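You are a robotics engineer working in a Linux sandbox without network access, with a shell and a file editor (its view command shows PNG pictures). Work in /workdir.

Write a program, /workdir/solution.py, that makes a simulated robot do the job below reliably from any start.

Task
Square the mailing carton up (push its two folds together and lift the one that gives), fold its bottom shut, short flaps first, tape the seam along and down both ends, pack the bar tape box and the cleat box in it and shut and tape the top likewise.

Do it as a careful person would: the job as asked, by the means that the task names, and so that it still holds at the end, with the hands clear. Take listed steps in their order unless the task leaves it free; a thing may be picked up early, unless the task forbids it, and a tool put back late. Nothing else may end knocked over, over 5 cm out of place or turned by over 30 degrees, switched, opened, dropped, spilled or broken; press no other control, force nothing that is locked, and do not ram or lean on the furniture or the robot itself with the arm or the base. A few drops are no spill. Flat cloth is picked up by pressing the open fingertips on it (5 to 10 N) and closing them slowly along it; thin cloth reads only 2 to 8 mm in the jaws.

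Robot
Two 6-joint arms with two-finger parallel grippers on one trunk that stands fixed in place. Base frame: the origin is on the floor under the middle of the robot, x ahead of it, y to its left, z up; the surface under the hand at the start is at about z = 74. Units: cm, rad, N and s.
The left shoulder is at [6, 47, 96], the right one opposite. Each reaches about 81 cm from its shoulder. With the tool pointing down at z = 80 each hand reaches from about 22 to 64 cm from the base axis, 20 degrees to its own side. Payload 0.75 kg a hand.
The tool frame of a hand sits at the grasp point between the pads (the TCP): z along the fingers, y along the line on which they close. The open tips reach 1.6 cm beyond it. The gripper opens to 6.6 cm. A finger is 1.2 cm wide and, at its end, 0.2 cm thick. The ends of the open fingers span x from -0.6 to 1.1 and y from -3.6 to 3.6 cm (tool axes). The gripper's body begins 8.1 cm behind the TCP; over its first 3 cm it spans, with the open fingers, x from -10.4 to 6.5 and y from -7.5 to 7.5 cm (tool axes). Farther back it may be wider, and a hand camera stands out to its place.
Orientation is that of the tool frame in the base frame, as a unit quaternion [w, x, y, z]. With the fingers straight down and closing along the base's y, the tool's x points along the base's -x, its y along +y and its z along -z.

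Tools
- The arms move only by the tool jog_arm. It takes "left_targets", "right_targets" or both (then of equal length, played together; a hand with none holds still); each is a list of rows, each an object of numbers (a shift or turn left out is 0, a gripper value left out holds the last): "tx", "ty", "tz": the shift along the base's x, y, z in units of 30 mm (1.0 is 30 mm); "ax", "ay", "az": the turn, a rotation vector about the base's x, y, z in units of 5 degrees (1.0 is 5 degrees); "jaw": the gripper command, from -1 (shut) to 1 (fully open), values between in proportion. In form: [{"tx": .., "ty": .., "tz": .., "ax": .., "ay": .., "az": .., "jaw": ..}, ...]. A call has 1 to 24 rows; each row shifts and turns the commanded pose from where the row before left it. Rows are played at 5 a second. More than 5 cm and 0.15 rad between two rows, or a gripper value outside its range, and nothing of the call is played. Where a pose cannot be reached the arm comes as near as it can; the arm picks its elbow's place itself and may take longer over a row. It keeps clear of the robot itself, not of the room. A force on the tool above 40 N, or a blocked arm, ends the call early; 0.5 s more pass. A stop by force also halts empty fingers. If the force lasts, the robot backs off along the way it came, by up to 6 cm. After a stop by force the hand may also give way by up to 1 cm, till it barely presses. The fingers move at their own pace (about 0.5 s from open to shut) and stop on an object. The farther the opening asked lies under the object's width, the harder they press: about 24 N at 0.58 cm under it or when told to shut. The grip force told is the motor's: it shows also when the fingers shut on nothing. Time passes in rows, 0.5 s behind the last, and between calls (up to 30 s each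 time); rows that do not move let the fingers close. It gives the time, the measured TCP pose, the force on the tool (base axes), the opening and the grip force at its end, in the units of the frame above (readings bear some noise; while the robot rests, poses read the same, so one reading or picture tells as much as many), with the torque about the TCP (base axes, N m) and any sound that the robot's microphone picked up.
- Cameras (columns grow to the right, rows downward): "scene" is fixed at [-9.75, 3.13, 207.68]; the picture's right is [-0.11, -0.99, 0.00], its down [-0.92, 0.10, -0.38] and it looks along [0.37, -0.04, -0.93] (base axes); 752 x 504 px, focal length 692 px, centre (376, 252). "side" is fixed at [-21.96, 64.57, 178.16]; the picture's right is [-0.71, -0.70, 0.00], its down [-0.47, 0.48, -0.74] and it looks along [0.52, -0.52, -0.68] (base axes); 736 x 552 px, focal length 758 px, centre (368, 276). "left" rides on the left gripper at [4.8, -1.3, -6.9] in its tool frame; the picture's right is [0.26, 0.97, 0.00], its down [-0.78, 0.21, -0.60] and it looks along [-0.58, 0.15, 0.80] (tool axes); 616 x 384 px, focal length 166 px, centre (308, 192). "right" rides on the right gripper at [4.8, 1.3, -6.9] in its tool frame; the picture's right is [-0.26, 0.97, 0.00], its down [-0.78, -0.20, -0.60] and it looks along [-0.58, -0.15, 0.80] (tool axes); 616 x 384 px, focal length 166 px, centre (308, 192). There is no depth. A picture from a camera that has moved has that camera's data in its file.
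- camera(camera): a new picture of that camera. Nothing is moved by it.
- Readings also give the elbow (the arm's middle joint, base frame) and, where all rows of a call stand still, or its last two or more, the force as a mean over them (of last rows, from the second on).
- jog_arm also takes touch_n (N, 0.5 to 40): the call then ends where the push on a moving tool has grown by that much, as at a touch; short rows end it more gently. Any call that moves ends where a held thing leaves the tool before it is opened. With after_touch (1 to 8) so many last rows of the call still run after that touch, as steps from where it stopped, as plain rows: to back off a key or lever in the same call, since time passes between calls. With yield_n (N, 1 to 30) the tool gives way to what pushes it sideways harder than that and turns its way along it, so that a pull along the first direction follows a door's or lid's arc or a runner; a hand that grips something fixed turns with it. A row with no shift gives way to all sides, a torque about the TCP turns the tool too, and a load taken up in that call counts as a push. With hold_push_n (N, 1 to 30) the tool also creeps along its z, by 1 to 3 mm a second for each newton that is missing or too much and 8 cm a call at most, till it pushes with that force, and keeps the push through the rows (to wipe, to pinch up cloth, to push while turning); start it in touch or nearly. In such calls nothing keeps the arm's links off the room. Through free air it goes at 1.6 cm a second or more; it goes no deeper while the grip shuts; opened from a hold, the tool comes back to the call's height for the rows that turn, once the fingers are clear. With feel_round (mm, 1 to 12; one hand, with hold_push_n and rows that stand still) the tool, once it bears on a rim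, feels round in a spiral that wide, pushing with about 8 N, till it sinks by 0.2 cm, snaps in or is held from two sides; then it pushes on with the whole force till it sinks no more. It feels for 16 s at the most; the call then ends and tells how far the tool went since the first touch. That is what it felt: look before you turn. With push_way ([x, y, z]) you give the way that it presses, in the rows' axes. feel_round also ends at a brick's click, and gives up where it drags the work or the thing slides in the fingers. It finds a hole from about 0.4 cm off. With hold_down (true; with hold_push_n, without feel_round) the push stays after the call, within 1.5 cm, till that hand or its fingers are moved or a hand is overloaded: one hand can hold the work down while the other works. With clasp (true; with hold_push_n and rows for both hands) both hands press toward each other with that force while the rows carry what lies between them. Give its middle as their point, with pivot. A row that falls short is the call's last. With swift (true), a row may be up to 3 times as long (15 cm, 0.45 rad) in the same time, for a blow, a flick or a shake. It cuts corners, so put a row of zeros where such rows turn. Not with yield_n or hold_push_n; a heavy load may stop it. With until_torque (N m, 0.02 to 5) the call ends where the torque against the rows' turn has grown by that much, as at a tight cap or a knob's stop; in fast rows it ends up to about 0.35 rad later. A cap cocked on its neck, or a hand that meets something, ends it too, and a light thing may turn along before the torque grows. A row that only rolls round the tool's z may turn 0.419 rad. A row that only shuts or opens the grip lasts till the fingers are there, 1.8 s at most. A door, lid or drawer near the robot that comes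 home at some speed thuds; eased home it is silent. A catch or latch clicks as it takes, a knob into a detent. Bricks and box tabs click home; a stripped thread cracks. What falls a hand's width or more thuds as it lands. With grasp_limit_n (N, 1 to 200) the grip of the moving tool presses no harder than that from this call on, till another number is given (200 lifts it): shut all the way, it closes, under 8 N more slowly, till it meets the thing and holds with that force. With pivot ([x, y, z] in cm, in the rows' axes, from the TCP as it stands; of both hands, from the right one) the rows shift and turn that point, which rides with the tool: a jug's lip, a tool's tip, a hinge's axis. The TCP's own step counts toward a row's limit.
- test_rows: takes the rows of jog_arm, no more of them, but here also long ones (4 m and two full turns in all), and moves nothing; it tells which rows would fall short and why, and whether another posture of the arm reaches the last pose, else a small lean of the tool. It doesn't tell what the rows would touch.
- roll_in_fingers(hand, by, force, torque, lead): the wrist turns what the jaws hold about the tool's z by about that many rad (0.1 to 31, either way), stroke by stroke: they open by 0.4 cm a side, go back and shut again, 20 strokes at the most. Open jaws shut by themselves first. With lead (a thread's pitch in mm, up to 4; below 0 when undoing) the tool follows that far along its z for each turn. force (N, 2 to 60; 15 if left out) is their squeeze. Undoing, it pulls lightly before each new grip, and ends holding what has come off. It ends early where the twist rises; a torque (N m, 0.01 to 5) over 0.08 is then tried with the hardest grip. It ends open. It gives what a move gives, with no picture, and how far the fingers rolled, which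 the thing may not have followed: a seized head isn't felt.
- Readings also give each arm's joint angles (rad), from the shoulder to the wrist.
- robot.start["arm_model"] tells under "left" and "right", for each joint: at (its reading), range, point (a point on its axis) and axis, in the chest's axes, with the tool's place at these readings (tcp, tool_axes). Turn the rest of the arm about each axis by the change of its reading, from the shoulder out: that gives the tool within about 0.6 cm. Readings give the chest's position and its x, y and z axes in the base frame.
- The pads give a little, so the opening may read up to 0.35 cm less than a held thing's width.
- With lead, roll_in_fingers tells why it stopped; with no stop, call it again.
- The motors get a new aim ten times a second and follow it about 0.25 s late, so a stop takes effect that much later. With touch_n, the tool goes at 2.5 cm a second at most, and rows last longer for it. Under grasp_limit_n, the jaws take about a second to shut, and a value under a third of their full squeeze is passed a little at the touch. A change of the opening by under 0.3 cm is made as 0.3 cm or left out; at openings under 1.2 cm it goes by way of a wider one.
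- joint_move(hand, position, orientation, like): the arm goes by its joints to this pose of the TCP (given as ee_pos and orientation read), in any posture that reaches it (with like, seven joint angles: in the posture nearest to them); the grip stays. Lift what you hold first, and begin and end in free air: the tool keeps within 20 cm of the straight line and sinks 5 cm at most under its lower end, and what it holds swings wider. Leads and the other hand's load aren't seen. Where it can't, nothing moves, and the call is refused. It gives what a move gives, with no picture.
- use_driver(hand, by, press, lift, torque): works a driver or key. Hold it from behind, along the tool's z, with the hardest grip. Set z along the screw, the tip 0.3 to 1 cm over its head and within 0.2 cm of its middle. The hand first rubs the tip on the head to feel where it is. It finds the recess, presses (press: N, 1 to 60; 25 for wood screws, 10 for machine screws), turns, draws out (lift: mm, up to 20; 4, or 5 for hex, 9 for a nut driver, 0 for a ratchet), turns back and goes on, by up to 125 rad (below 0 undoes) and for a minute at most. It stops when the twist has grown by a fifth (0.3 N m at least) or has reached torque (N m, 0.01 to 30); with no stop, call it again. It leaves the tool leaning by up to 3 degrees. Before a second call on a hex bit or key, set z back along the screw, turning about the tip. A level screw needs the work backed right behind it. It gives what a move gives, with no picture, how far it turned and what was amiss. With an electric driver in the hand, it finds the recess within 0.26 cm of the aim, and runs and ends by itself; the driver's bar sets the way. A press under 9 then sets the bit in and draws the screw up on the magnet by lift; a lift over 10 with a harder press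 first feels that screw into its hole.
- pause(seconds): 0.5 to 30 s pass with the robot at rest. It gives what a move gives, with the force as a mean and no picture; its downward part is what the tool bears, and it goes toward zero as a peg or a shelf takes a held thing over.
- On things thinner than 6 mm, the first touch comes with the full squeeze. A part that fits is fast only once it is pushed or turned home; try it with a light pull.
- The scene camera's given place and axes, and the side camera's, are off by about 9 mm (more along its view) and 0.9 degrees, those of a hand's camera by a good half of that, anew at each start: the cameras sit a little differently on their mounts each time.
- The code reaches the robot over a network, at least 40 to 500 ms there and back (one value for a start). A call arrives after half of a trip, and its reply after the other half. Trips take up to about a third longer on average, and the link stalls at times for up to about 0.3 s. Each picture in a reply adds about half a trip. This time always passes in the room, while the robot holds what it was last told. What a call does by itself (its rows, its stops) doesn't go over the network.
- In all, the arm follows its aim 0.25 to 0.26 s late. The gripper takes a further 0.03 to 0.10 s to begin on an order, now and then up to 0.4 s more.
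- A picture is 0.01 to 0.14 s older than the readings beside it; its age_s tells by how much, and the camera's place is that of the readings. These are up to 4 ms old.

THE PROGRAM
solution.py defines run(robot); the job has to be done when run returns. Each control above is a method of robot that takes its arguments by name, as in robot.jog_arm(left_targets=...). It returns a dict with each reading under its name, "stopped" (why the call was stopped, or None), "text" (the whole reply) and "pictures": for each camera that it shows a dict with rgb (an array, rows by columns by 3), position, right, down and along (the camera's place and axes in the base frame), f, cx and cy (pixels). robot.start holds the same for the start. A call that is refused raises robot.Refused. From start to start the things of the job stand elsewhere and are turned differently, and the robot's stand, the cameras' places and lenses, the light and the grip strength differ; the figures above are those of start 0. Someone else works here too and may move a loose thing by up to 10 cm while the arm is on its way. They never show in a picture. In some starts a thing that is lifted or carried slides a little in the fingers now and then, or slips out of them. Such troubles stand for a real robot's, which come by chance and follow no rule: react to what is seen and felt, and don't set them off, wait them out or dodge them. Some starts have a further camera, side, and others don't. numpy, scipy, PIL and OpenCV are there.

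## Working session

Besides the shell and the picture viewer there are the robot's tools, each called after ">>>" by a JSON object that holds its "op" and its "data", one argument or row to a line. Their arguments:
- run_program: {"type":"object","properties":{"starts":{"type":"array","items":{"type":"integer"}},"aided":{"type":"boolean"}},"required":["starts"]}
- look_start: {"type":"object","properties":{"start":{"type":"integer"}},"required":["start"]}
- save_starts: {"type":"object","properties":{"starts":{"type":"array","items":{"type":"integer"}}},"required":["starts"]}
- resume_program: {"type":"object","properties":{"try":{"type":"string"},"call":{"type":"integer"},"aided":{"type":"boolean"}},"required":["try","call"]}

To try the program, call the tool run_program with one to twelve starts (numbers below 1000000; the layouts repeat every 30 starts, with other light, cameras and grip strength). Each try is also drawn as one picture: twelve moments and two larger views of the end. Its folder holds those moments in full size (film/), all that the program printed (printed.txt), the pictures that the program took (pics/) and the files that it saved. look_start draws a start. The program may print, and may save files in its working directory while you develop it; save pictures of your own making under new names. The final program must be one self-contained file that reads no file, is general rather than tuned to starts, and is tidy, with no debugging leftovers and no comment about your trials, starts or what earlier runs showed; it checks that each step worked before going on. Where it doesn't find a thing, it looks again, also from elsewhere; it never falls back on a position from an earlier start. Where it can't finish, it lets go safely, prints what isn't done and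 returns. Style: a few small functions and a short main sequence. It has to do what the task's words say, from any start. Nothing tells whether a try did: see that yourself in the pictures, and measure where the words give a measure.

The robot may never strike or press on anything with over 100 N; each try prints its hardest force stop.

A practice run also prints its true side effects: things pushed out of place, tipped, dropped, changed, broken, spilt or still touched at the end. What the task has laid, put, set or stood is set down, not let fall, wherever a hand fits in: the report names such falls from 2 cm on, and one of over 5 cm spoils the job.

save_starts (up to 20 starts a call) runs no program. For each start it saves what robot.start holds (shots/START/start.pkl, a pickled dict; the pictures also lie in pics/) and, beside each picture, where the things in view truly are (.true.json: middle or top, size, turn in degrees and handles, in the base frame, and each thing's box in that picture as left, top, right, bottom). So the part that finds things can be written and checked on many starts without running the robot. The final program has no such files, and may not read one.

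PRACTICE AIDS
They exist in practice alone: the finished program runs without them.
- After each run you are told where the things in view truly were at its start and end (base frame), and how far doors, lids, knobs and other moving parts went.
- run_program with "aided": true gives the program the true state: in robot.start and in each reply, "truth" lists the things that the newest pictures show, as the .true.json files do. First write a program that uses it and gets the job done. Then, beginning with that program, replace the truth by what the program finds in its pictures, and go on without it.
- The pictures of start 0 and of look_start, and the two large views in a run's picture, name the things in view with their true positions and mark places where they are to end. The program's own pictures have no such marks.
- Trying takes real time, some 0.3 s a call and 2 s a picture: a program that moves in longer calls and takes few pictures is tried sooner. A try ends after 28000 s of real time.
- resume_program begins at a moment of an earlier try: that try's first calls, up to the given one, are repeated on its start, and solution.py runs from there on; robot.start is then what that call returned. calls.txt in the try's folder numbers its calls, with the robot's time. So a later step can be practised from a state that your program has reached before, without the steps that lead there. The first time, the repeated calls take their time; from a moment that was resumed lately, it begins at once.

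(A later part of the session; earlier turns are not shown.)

View /workdir/m.png

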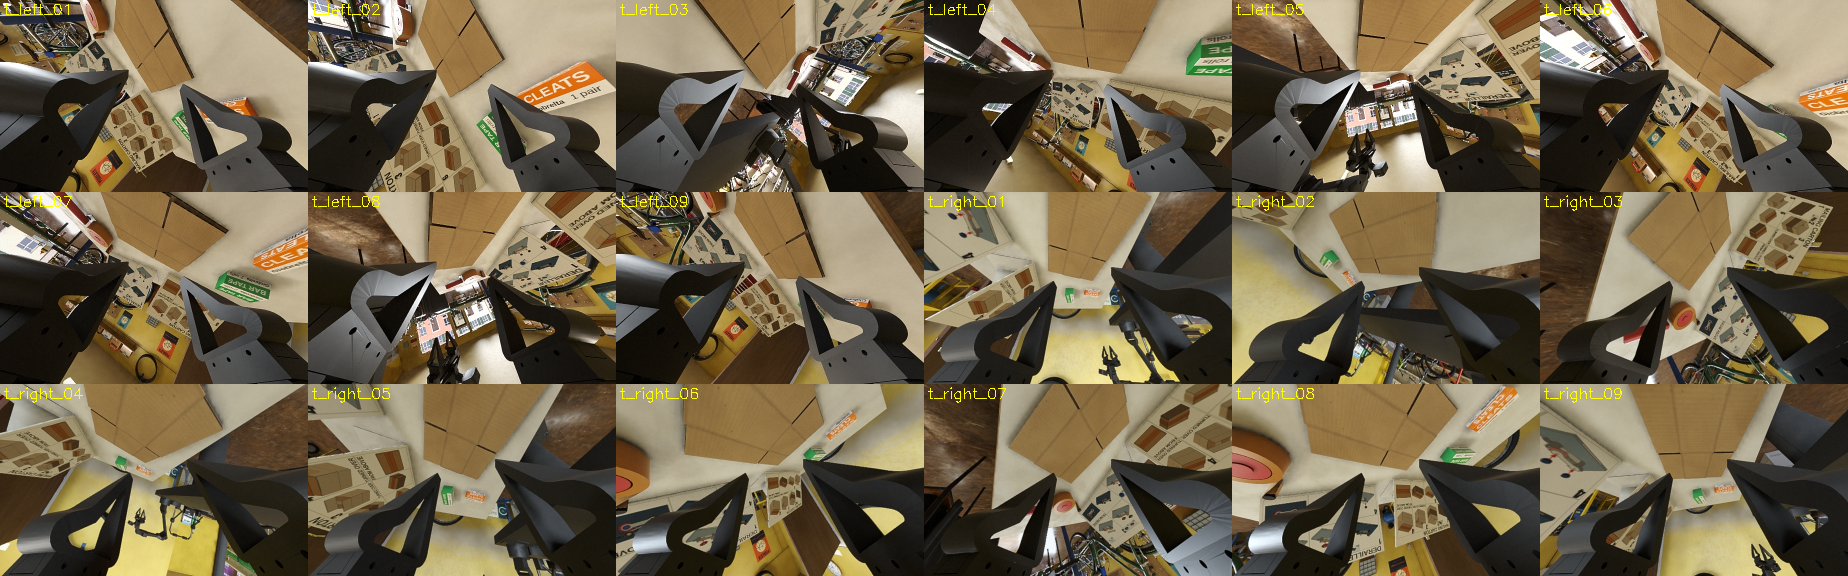

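```bash
cd /workdir; wc -l src/*.py dev/*.py; cat src/a_base.py
```

```text
   314 src/a_base.py
   183 src/b_eye.py
   435 src/c_job.py
   932 dev/core.py
    15 dev/data.py
    64 dev/dry.py
     7 dev/ed.py
    20 dev/ev.py
    12 dev/fric.py
   190 dev/lib.py
    15 dev/mm.py
    26 dev/reach.py
    53 dev/st1.py
    23 dev/stiff.py
    16 dev/t1.py
    11 dev/top.py
    24 dev/tour.py
    28 dev/vis.py
   132 dev/wrap.py
    15 dev/x1.py
  2515 total
"""Squares a flat mailing carton up, tapes its bottom, packs two boxes and tapes its top.

Units are cm, N and degrees, in the robot's base frame. In a carton's own frame x runs
along the seam, y across it and z up from the table.
"""
from contextlib import suppress
from typing import NamedTuple

import cv2
import numpy as np
from scipy.optimize import minimize
from scipy.spatial.transform import Rotation

TABLE = 74.0
LENGTH, WIDTH, DEPTH, BOARD = 20.0, 14.0, 10.1, 0.35
LONG_FLAP, SHORT_FLAP = 7.0, 6.6
OUTSIDE = (10.35, 7.3)                      # from the carton's middle to its outer faces
RIM = {"bottom": 17.15, "top": 10.35}       # height of the walls' upper edge with that end up
BOXES = {"bar tape box": (11.0, 5.2, 5.0), "cleat box": (9.5, 4.8, 3.0)}
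ROLLER = np.array([14.15, -5.05, 0.0])      # in the gun's frame: x to the nose, z across it
HANDLE = np.array([-5.5, -1.73, 0.0])
GUN_WEIGHT = 4.5
GUN_MIDDLE = 2.9                            # height of that frame while the gun lies
OPEN, SHUT, FINGERTIP = 6.6, 0.0, 1.6
SIDES = {"left": 1, "right": -1}
X, Y, Z = np.eye(3)


class Trouble(Exception):
    """A step did not go as it should."""


class Slipped(Trouble):
    """Something left the fingers."""


def require(condition, complaint):
    if not condition:
        raise Trouble(complaint)


# ---------------------------------------------------------------- geometry

def vec(*numbers):
    return np.array(numbers, float)


def sin(degrees):
    return np.sin(np.radians(degrees))


def cos(degrees):
    return np.cos(np.radians(degrees))


def wrap(angle, period=360):
    return (angle + period / 2) % period - period / 2


def exp(rotation_vector):
    return Rotation.from_rotvec(rotation_vector).as_matrix()


def log(rotation):
    return Rotation.from_matrix(rotation).as_rotvec()


def turn(axis, degrees):
    return exp(axis * np.radians(degrees))


def pointing(heading, tilt, roll=0):
    """Tool axes whose fingers lean from straight down by tilt towards the heading."""
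    return turn(Z, heading) @ turn(Y, -tilt) @ np.diag([-1.0, 1.0, -1.0]) @ turn(Z, roll)


class Spot(NamedTuple):
    """Where a thing stands on the table."""
    x: float
    y: float
    yaw: float

    def at(self, x=0.0, y=0.0, z=0.0):
        return vec(self.x, self.y, TABLE) + self.way(x, y, z)

    def way(self, x=0.0, y=0.0, z=0.0):
        return turn(Z, self.yaw) @ vec(x, y, z)

    def moved(self, x=0.0, y=0.0):
        return Spot(*self.at(x, y)[:2], self.yaw)

    def towards(self, other, share):
        return Spot(*(vec(*self) + share * (vec(*other) - vec(*self))))

    def near(self, other, distance, angle):
        return np.hypot(self.x - other.x, self.y - other.y) < distance and abs(wrap(self.yaw - other.yaw)) < angle


class Aim(NamedTuple):
    """A tool pose, with the jaws' opening and the force that the hand is to put on the work."""
    p: np.ndarray
    R: np.ndarray
    jaws: float = None
    push: np.ndarray = np.zeros(3)

    def by(self, shift):
        return self._replace(p=self.p + shift)


def tips(point, R, jaws=None, push=np.zeros(3), x=0.0, y=0.0):
    """The aim that brings the fingers' end, or a place x, y on it, to the point."""
    return Aim(point - R @ vec(x, y, FINGERTIP), R, jaws, push)


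# ---------------------------------------------------------------- moving

class Arm:
    """One arm's kinematics, and the lead that its soft, sticking joints need."""
    JOINTS = [0, 1, 3, 4, 5, 6]
    STIFFNESS = vec(68, 200, 300, 26, 75, 22) * 100      # N cm / rad
    STICTION = vec(4.5, 9.5, 6.5, 3, 1.5, 1.5) / 1000     # rad

    def __init__(self, model, chest):
        self.rest, self.limits, points, axes = (np.array(model[key], float)[self.JOINTS]
                                                for key in ("at", "range", "point", "axis"))
        self.points = points + chest
        self.axes = axes / np.linalg.norm(axes, axis=1, keepdims=True)
        self.tool = vec(*model["tcp"]) + chest
        self.load = 0.0
        self.tool_axes = Rotation.from_matrix(np.transpose(model["tool_axes"])).as_matrix()

    def forward(self, q):
        """Tool position, tool axes and Jacobian at the joint angles q."""
        R, shift, points, axes = np.eye(3), np.zeros(3), [], []
        for point, axis, joint in zip(self.points, self.axes, exp(self.axes * (q - self.rest)[:, None])):
            points.append(R @ point + shift)
            axes.append(R @ axis)
            shift, R = shift + R @ (point - joint @ point), R @ joint
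        p = R @ self.tool + shift
        return p, R @ self.tool_axes, np.vstack([np.cross(axes, p - points).T, np.transpose(axes)])

    def inverse(self, aim, q):
        """Joint angles for the aim, sought from q on, and how far they leave the tool off it."""
        weights = vec(1, 1, 1, 20, 20, 20)
        for _ in range(50):
            p, R, J = self.forward(q)
            error, J = weights * np.r_[aim.p - p, log(aim.R @ R.T)], weights[:, None] * J
            if np.linalg.norm(error) < 0.02:
                break
            step = np.linalg.solve(J.T @ J + np.eye(6), J.T @ error)
            q = np.clip(q + step * min(1, 0.3 / np.abs(step).max()), *self.limits.T)
        return q, np.linalg.norm(error)

    def posture(self, aim, q):
        """The joint angles for the aim with the wrist bent the usual way."""
        found = []
        for wrist in [q[3:]] + [(twist, 1.2, roll) for twist in (-1, 1) for roll in (-2, 0, 2)]:
            goal, error = self.inverse(aim, np.r_[q[:3], wrist])
            if error < 0.1 and goal[4] > 0:
                if np.abs(goal - q).max() < 0.7:
                    return goal
                found.append(goal)
        require(found, "a place is out of the arm's reach")
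        return min(found, key=lambda g: np.abs(g - q).sum())

    def stretch(self, aim):
        """The distance from the shoulder to the wrist at this aim."""
        return np.linalg.norm(aim.p - 20 * aim.R[:, 2] - self.points[1])

    def lead(self, aim, q, slip):
        """How far the command has to be ahead of the tool, as a shift and a rotation vector."""
        J = self.forward(q)[2]
        return J @ (self.STICTION * slip + J[:3].T @ (aim.push + self.load * Z) / self.STIFFNESS)

    def reset(self):
        """Takes note that the command has been set to the measured pose."""
        self.aim = self.command = self.pose
        self.slip, self.bias = np.zeros(6), np.zeros(6)

    def anchor(self):
        """Makes the measured pose the aim, so that the next move makes up for what it is off."""
        self.aim = self.aim._replace(p=self.pose.p, R=self.pose.R, jaws=None)
        gap = np.r_[self.command.p - self.aim.p, log(self.command.R @ self.aim.R.T)]
        self.bias = gap - self.lead(self.aim, self.q, self.slip)

    def rows(self, aims):
        """One row of jog_arm for each aim, each with the state that it leaves."""
        q, slip, last = self.inverse(self.aim, self.q)[0], self.slip, self.command
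        for aim in aims:
            goal, error = self.inverse(aim, q)
            require(error < 1.5, "a way is out of the arm's reach")
            q, slip = goal, np.clip(slip + (goal - q) / 0.002, -1, 1)
            lead = self.lead(aim, q, slip) + self.bias
            command = Aim(aim.p + lead[:3], exp(lead[3:]) @ aim.R)
            numbers = np.r_[(command.p - last.p) / 3, np.degrees(log(command.R @ last.R.T)) / 5]
            row = dict(zip(("tx", "ty", "tz", "ax", "ay", "az"), numbers.tolist()))
            if aim.jaws is not None:
                row["jaw"] = float(2 * aim.jaws / OPEN - 1)
            last = command
            yield row, (aim, command, slip)


def between(start, goal, share):
    return Aim(start.p + share * (goal.p - start.p), exp(share * log(goal.R @ start.R.T)) @ start.R,
               goal.jaws, start.push + share * (goal.push - start.push))


def rows_needed(start, goal, step, swing):
    shift = np.linalg.norm(goal.p - start.p) / step + np.linalg.norm(goal.push - start.push) / 3
    return int(max(1, shift + 0.99, np.linalg.norm(log(goal.R @ start.R.T)) / np.radians(swing) + 0.99))


def listed(aims):
    return aims if isinstance(aims, list) else [aims]


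class Rig:
    """Both arms, moved along straight lines between aims."""

    def __init__(self, robot):
        self.robot = robot
        chest = vec(*robot.start["chest position"])
        self.arms = {hand: Arm(robot.start["arm_model"][hand], chest) for hand in SIDES}
        self.left, self.right = self.arms["left"], self.arms["right"]
        self.read(robot.start)
        for arm in self.arms.values():
            arm.reset()

    def read(self, reply):
        for hand, arm in self.arms.items():
            w, x, y, z = reply[hand + "_orientation"]
            arm.pose = Aim(vec(*reply[hand + "_ee_pos"]), Rotation.from_quat([x, y, z, w]).as_matrix())
            arm.q = vec(*reply[hand + "_joint angles"])[Arm.JOINTS]
            arm.torque = vec(*reply[hand + "_wrist_torque"])
            arm.opening = reply[hand + "_grip_width"]

    def wait(self, seconds):
        self.read(self.robot.pause(seconds=seconds))

    def move(self, step=3.0, swing=6.0, rest=0, limit=None, **ways):
        """Takes the named hands through their aims together, by at most step and swing a row."""
        ways = {hand: [self.arms[hand].aim] + listed(aims) for hand, aims in ways.items()}
        paths = {hand: [] for hand in ways}
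        for i in range(1, max(map(len, ways.values()))):
            legs = {hand: (way + way[-1:] * i)[i - 1:i + 1] for hand, way in ways.items()}
            count = max(rows_needed(*leg, step, swing) for leg in legs.values())
            for hand, leg in legs.items():
                paths[hand] += [between(*leg, (k + 1) / count) for k in range(count)]
        plans = {hand: list(self.arms[hand].rows(path + path[-1:] * rest)) for hand, path in paths.items()}
        options = {} if limit is None else {"grasp_limit_n": limit}
        while all(plans.values()):
            self.play({hand: plan[:24] for hand, plan in plans.items()}, options)
            plans = {hand: plan[24:] for hand, plan in plans.items()}

    def play(self, plans, options):
        targets = {hand + "_targets": [row for row, _ in plan] for hand, plan in plans.items()}
        try:
            reply = self.robot.jog_arm(**targets, **options)
        except self.robot.Refused as refusal:
            raise Trouble(f"a move was refused: {refusal}")
        self.read(reply)
        for hand, plan in plans.items():
            arm = self.arms[hand]
            arm.aim, arm.command, arm.slip = plan[-1][1]
        if reply["stopped"]:
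            for arm in self.arms.values():
                arm.reset()
            raise (Slipped if "left the tool" in reply["stopped"] else Trouble)(reply["stopped"])

    def fly(self, step=3.5, swing=6.5, **ways):
        """A move through free air, in which the wrists turn the way round that their joints allow."""
        paths = {hand: [] for hand in ways}
        for hand, aims in ways.items():
            arm = self.arms[hand]
            last, q = arm.aim, arm.q
            for aim in listed(aims):
                goal = arm.posture(aim, q)
                for share in (0.25, 0.5, 0.75):
                    point = between(last, aim, share)
                    if np.abs(goal - q).max() > 0.7:
                        point = point._replace(R=arm.forward(q + share * (goal - q))[1])
                    paths[hand].append(point)
                paths[hand].append(aim)
                last, q = aim, goal
        self.move(step, swing, **paths)
        for hand in ways:
            self.arms[hand].anchor()

    def shift(self, hand, by, step=2.0):
        self.move(step, **{hand: self.arms[hand].aim.by(by)._replace(jaws=None, push=np.zeros(3))})

    def touch(self, hand, way, reach):
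        """Feels forward in short steps till the tool lags behind its aim, and tells where it then is."""
        arm = self.arms[hand]
        self.shift(hand, 0.4 * way)
        arm.anchor()
        for _ in range(int(reach / 0.3)):
            self.shift(hand, 0.3 * way)
            if (arm.aim.p - arm.pose.p) @ way > 0.45:
                return arm.pose.p
        raise Trouble("the hand finds nothing where it feels")

    def grip(self, hand, jaws, limit=200):
        self.move(rest=4, limit=limit, **{hand: self.arms[hand].aim._replace(jaws=jaws)})
        return self.arms[hand].opening

    def stand_back(self, hands=tuple(SIDES)):
        """Takes the hands up and aside, out of the scene camera's view of the work."""
        ways = {}
        for hand in hands:
            aim, side = self.arms[hand].aim, SIDES[hand]
            ways[hand] = [Aim(aim.p + vec(0, 3 * side, np.clip(102 - aim.p[2], 0, 14)), aim.R),
                          Aim(vec(30, 40 * side, 103), pointing(-25 * side, 10))]
        self.fly(**ways)
```

```bash
cd /workdir; cat src/b_eye.py; cat dev/tour.py
```

```text
# ---------------------------------------------------------------- shapes: lists of (material, corners of a convex part)

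def block(xs, ys, zs):
    return np.array([(x, y, z) for x in xs for y in ys for z in zs], float)


def drum(x, y, radius, zs):
    return np.array([(x + radius * cos(a), y + radius * sin(a), z) for a in range(0, 360, 12) for z in zs])


def placed(shape, axes, origin):
    return [(material, corners @ axes.T + origin) for material, corners in shape]


def box_shape(name):
    """A coloured band and a printed label share the top and the long sides; the ends are coloured."""
    (length, width, height), colour = BOXES[name], name
    xs, ys, band = (-length / 2, length / 2), (-width / 2, width / 2), 0.43
    shape = [(colour, block(xs, (width * (band - 0.5), width / 2), [height])),
             ("print", block(xs, (-width / 2, width * (band - 0.5)), [height]))]
    for x, y in zip(xs, ys):
        shape += [(colour, block([x], ys, (0, height))), (colour, block(xs, [y], (band * height, height))),
                  ("print", block(xs, [y], (0, band * height)))]
    return shape


def gun_shape(handle_end=-15.35):
    return [("tape", drum(3.5, 0.9, 5.3, (-2.4, 2.4))), ("red", drum(3.5, 0.9, 3.75, [2.5])),
            ("red", block((handle_end, -2.5), (-2.8, -0.66), (-1.5, 1.5)))]


def lying_shape(angle):
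    """The carton on its front wall, with the short walls raised by the angle."""
    x, z = WIDTH * cos(angle), (WIDTH + BOARD) * sin(angle) + BOARD
    corners = [(-OUTSIDE[0], 0), (OUTSIDE[0], 0), (OUTSIDE[0] + x, z), (x - OUTSIDE[0], z)]
    return [("card", np.array([(x, side * (DEPTH / 2 + flap), z) for x, z in (corners[i], corners[i - 3])
                               for side in (-1, 1)])) for i, flap in enumerate((LONG_FLAP, SHORT_FLAP) * 2)]


def standing_shape(end, long_flaps, short_flaps):
    """The standing carton, with the flaps upright that are still open."""
    xs, ys, rim = (-OUTSIDE[0], OUTSIDE[0]), (-OUTSIDE[1], OUTSIDE[1]), RIM[end]
    shape = [("card", block(xs, ys, (0, rim + 0.2)))]
    shape += [("card", block((-LENGTH / 2, LENGTH / 2), [y], (rim, rim + LONG_FLAP))) for y in ys if long_flaps]
    return shape + [("card", block([x], (-6.6, 6.6), (rim, rim + SHORT_FLAP))) for x in xs if short_flaps]


# ---------------------------------------------------------------- seeing

def ramp(value, low, high):
    return np.clip((value - low) / (high - low), 0, 1)


def blur(image, pixels):
    return cv2.GaussianBlur(image, (0, 0), pixels)


def search(score, guess, spread, first=200):
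    """The parameters around the guess with the best score, by the cross-entropy method."""
    random, spread = np.random.default_rng(0), np.array(spread, float)

    def ranked(steps):
        values = np.array([score(guess + spread * step) - 3 * step @ step for step in steps])
        return steps[np.argsort(-values)], values.max()

    found = []
    for mean in ranked(random.uniform(-1, 1, (first, len(spread))))[0][:1 + first // 600]:
        scatter = np.eye(len(spread)) * first ** (-2 / len(spread))
        for _ in range(6 + 3 * len(spread)):
            steps, value = ranked(random.multivariate_normal(mean, scatter, 40))
            scatter = 0.4 * scatter + 0.6 * (steps[:8] - mean).T @ (steps[:8] - mean) / 8
            mean = steps[:8].mean(axis=0)
        found.append((value, tuple(guess + spread * mean)))
    return vec(*max(found)[1])


class View:
    """A picture, as maps of how much each pixel speaks for each material."""

    def __init__(self, picture, offset=0.0):
        self.position, self.f = vec(*picture["position"]), picture["f"]
        self.axes = np.array([picture[key] for key in ("right", "down", "along")])
        self.centre = vec(picture["cx"], picture["cy"]) - 0.5 + offset
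        levels = np.log(blur(picture["rgb"].astype(np.float32), 0.7) + 6)
        levels -= self.table_colour(levels)
        self.light = light = levels.max(axis=2)
        self.redness, self.yellowness = red, yellow = levels[..., 0] - levels[..., 1], levels[..., 1] - levels[..., 2]
        lit, warmth = ramp(light, -2.0, -1.6), red + yellow
        self.pale = pale = ramp(warmth, 0.36, 0.2) * ramp(yellow, -0.14, -0.08) * ramp(light, -0.85, -0.6) * ramp(red, -0.15, -0.08)
        self.card = card = ramp(warmth, 0.2, 0.36) * lit
        reddish = ramp(red - yellow, 0.15, 0.35) * ramp(red, 0.25, 0.4) * ramp(light, -1.2, -0.8)
        tape = ramp(yellow, 0.45, 0.65) * ramp(red, 0.1, 0.2) * (1 - reddish)
        orange = ramp(red, 0.28, 0.42) * ramp(yellow, 0.2, 0.4) * ramp(light, -0.9, -0.5)
        green = ramp(red, -0.08, -0.2) * ramp(yellow, 0, 0.1)
        ink = cv2.morphologyEx(light, cv2.MORPH_BLACKHAT, np.ones((5, 5)))
        self.evidence = {"card": card * ramp(blur(pale, 5), 0.02, 0.1) - pale,
                         "red": reddish - 0.5 * (1 - reddish) * ramp(light, -1.3, -0.9),
                         "tape": tape - 0.5 * (1 - tape) * ramp(light, -1.3, -0.9),
                         "cleat box": orange - 0.4 * pale, "bar tape box": green - 0.4 * (pale + card),
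                         "print": ramp(blur(ink * (1 - orange) * (1 - green), 2), 0.02, 0.1) * 0.5 - 0.5 * (orange + green)}

    def table_colour(self, levels):
        """The colour of the bare table: of all that lies on it or hides it, it has the most blue."""
        colours = self.sample(levels, block(range(32, 56), range(-62, 34), [TABLE]))
        require(len(colours) > 50, "the table is not in the picture")
        return np.median(colours[colours[:, 2] >= np.percentile(colours[:, 2], 80)], axis=0)

    def project(self, points):
        rays = (points - self.position) @ self.axes.T
        return self.centre + self.f * rays[..., :2] / np.maximum(rays[..., 2:], 0.5)

    def sample(self, image, points):
        """The image's values at those of the points that are in the picture."""
        pixels = np.rint(self.project(points)).astype(int)
        columns, rows = pixels[((pixels >= 0) & (pixels < image.shape[1::-1])).all(axis=1)].T
        return image[rows, columns]

    def agreement(self, shape):
        """The evidence for a shape summed over its pixels, and how many these are."""
        shape = sorted(shape, key=lambda part: -np.linalg.norm(part[1].mean(axis=0) - self.position))
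        outlines = [np.clip(self.project(corners), -2000, 2000) for _, corners in shape]
        low = np.maximum(np.vstack(outlines).min(axis=0), 0).astype(int)
        high = np.minimum(np.vstack(outlines).max(axis=0) + 2, self.light.shape[::-1]).astype(int)
        if (high <= low).any():
            return 0.0, 0
        materials = sorted({material for material, _ in shape})
        labels = np.zeros((high - low)[::-1], np.uint8)
        for (material, _), outline in zip(shape, outlines):
            hull = cv2.convexHull(np.rint(8 * (outline - low)).astype(np.int32))
            cv2.fillConvexPoly(labels, hull, 1 + materials.index(material), shift=3)
        window = np.s_[low[1]:high[1], low[0]:high[0]]
        total = sum(self.evidence[material][window][labels == 1 + i].sum() for i, material in enumerate(materials))
        return total, np.count_nonzero(labels)

    def fit(self, shape, guess, spread, first=200):
        """The parameters for which a shape agrees best with the picture."""
        return search(lambda values: self.agreement(shape(*values))[0], vec(*guess), spread, first)


def at_spot(shape, x, y, yaw, z=0.0):
    return placed(shape, turn(Z, yaw), vec(x, y, TABLE + z))


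class Eye:
    """Finds things in new pictures."""

    def __init__(self, robot):
        self.robot = robot
        self.offsets = []

    def look(self, camera="scene"):
        offset = np.median(self.offsets, axis=0) if self.offsets and camera == "scene" else 0
        return View(self.robot.camera(camera=camera)["pictures"][camera], offset)

    def calibrate(self, hands):
        """Notes how far from their reckoned places the scene camera shows the shut fingers' tips."""
        view = View(self.robot.camera(camera="scene")["pictures"]["scene"])
        dark = (view.light < -0.6) & (view.redness + view.yellowness < 0.25)
        dark = cv2.morphologyEx(dark.astype(np.uint8), cv2.MORPH_OPEN, np.ones((2, 2)))
        count, labels, stats, _ = cv2.connectedComponentsWithStats(dark)
        pixels = np.argwhere((stats[labels, cv2.CC_STAT_AREA] > 600) & (labels > 0))[:, ::-1] - 0.5
        for hand in hands:
            tip, behind = view.project(hand.p + np.outer((FINGERTIP, FINGERTIP - 1), hand.R[:, 2]))
            centimetre = np.linalg.norm(tip - behind)
            near = pixels[np.linalg.norm(pixels - tip, axis=1) < 6 * centimetre] - tip
            if len(near):
                ahead = near @ (tip - behind) / centimetre ** 2
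                self.offsets.append(near[ahead > ahead.max() - 0.4].mean(axis=0) + 0.2 * (tip - behind))

    def table_front(self):
        """The x of the table's front edge."""
        view, xs = self.look(), np.arange(10, 40, 0.5)
        bare = vec(*(np.mean(np.r_[0, view.sample(view.pale, block([x], range(-45, 30), [TABLE]))]) for x in xs))
        return xs[np.argmax(np.minimum.accumulate(bare[::-1])[::-1] > 0.5 * bare[-10:].min())]

    def find(self, camera, shape, guess, spread, first=600):
        """The spot of a rigid shape on the table, and how well it agrees with the picture."""
        view = self.look(camera)
        values = view.fit(lambda *values: at_spot(shape, *values), (*guess, 0), (*spread, 0.5), first)
        total, area = view.agreement(at_spot(shape, *values))
        return Spot(*values[:3]), total / max(area, 1), area
from wrap import *
def tour(job,P):
    rig=job.rig; rnd_=np.random.default_rng(1); job.survey(); f=job.carton
    def reach(h,a):
        try: q=rig.arms[h].posture(a,rig.arms[h].q); return rig.arms[h].stretch(a)<57 and q[4]>0.3 and q[1]<1.2
        except Trouble: return False
    for h,side in SIDES.items():
        rig.stand_back(); k=0
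        while k<9:
            R=pointing(rnd_.uniform(-100,-10)*side,rnd_.uniform(0,50),rnd_.uniform(-100,100)); tgt=f.at()+rnd_.normal(0,2,3)*(1,1,0)
            a=Aim(tgt-R@vec(2,0,rnd_.uniform(18,28)),R,OPEN)
            if a.p[2]<90 or a.p[0]>50 or (a.p-10*R[:,2])[0]>50 or not reach(h,a): continue
            try: rig.fly(**{h:a})
            except Trouble as e: print(e); continue
            k+=1; P.camera(camera=h); save_pic(P,'t_%s_%02d'%(h,k),dict(pose=tuple(rig.arms[h].pose[:2]),q=rig.arms[h].q,all=dict(P.truth)))
    rig.stand_back(); job.take_box('cleat box'); rig.grip('left',SHUT,limit=20); rows=[]; rig.shift('left',10*Z)
    while len(rows)<34:
        a=Aim(vec(rnd_.uniform(30,46),rnd_.uniform(-14,18),rnd_.uniform(90,99)),pointing(rnd_.uniform(-110,20),rnd_.uniform(0,85),rnd_.uniform(-100,100)))
        if not reach('left',a): continue
        try: rig.fly(left=a)
        except Trouble as e: print(e); continue
        P.camera(camera='scene'); rows.append(dict(pose=tuple(rig.left.pose[:2]),q=rig.left.q,box=P.T('cleat box') if 'cleat box' in P.fresh else None,torque=rig.left.torque))
        pickle.dump(rows,open('tour.pkl','wb'))
    raise Trouble('done')
```

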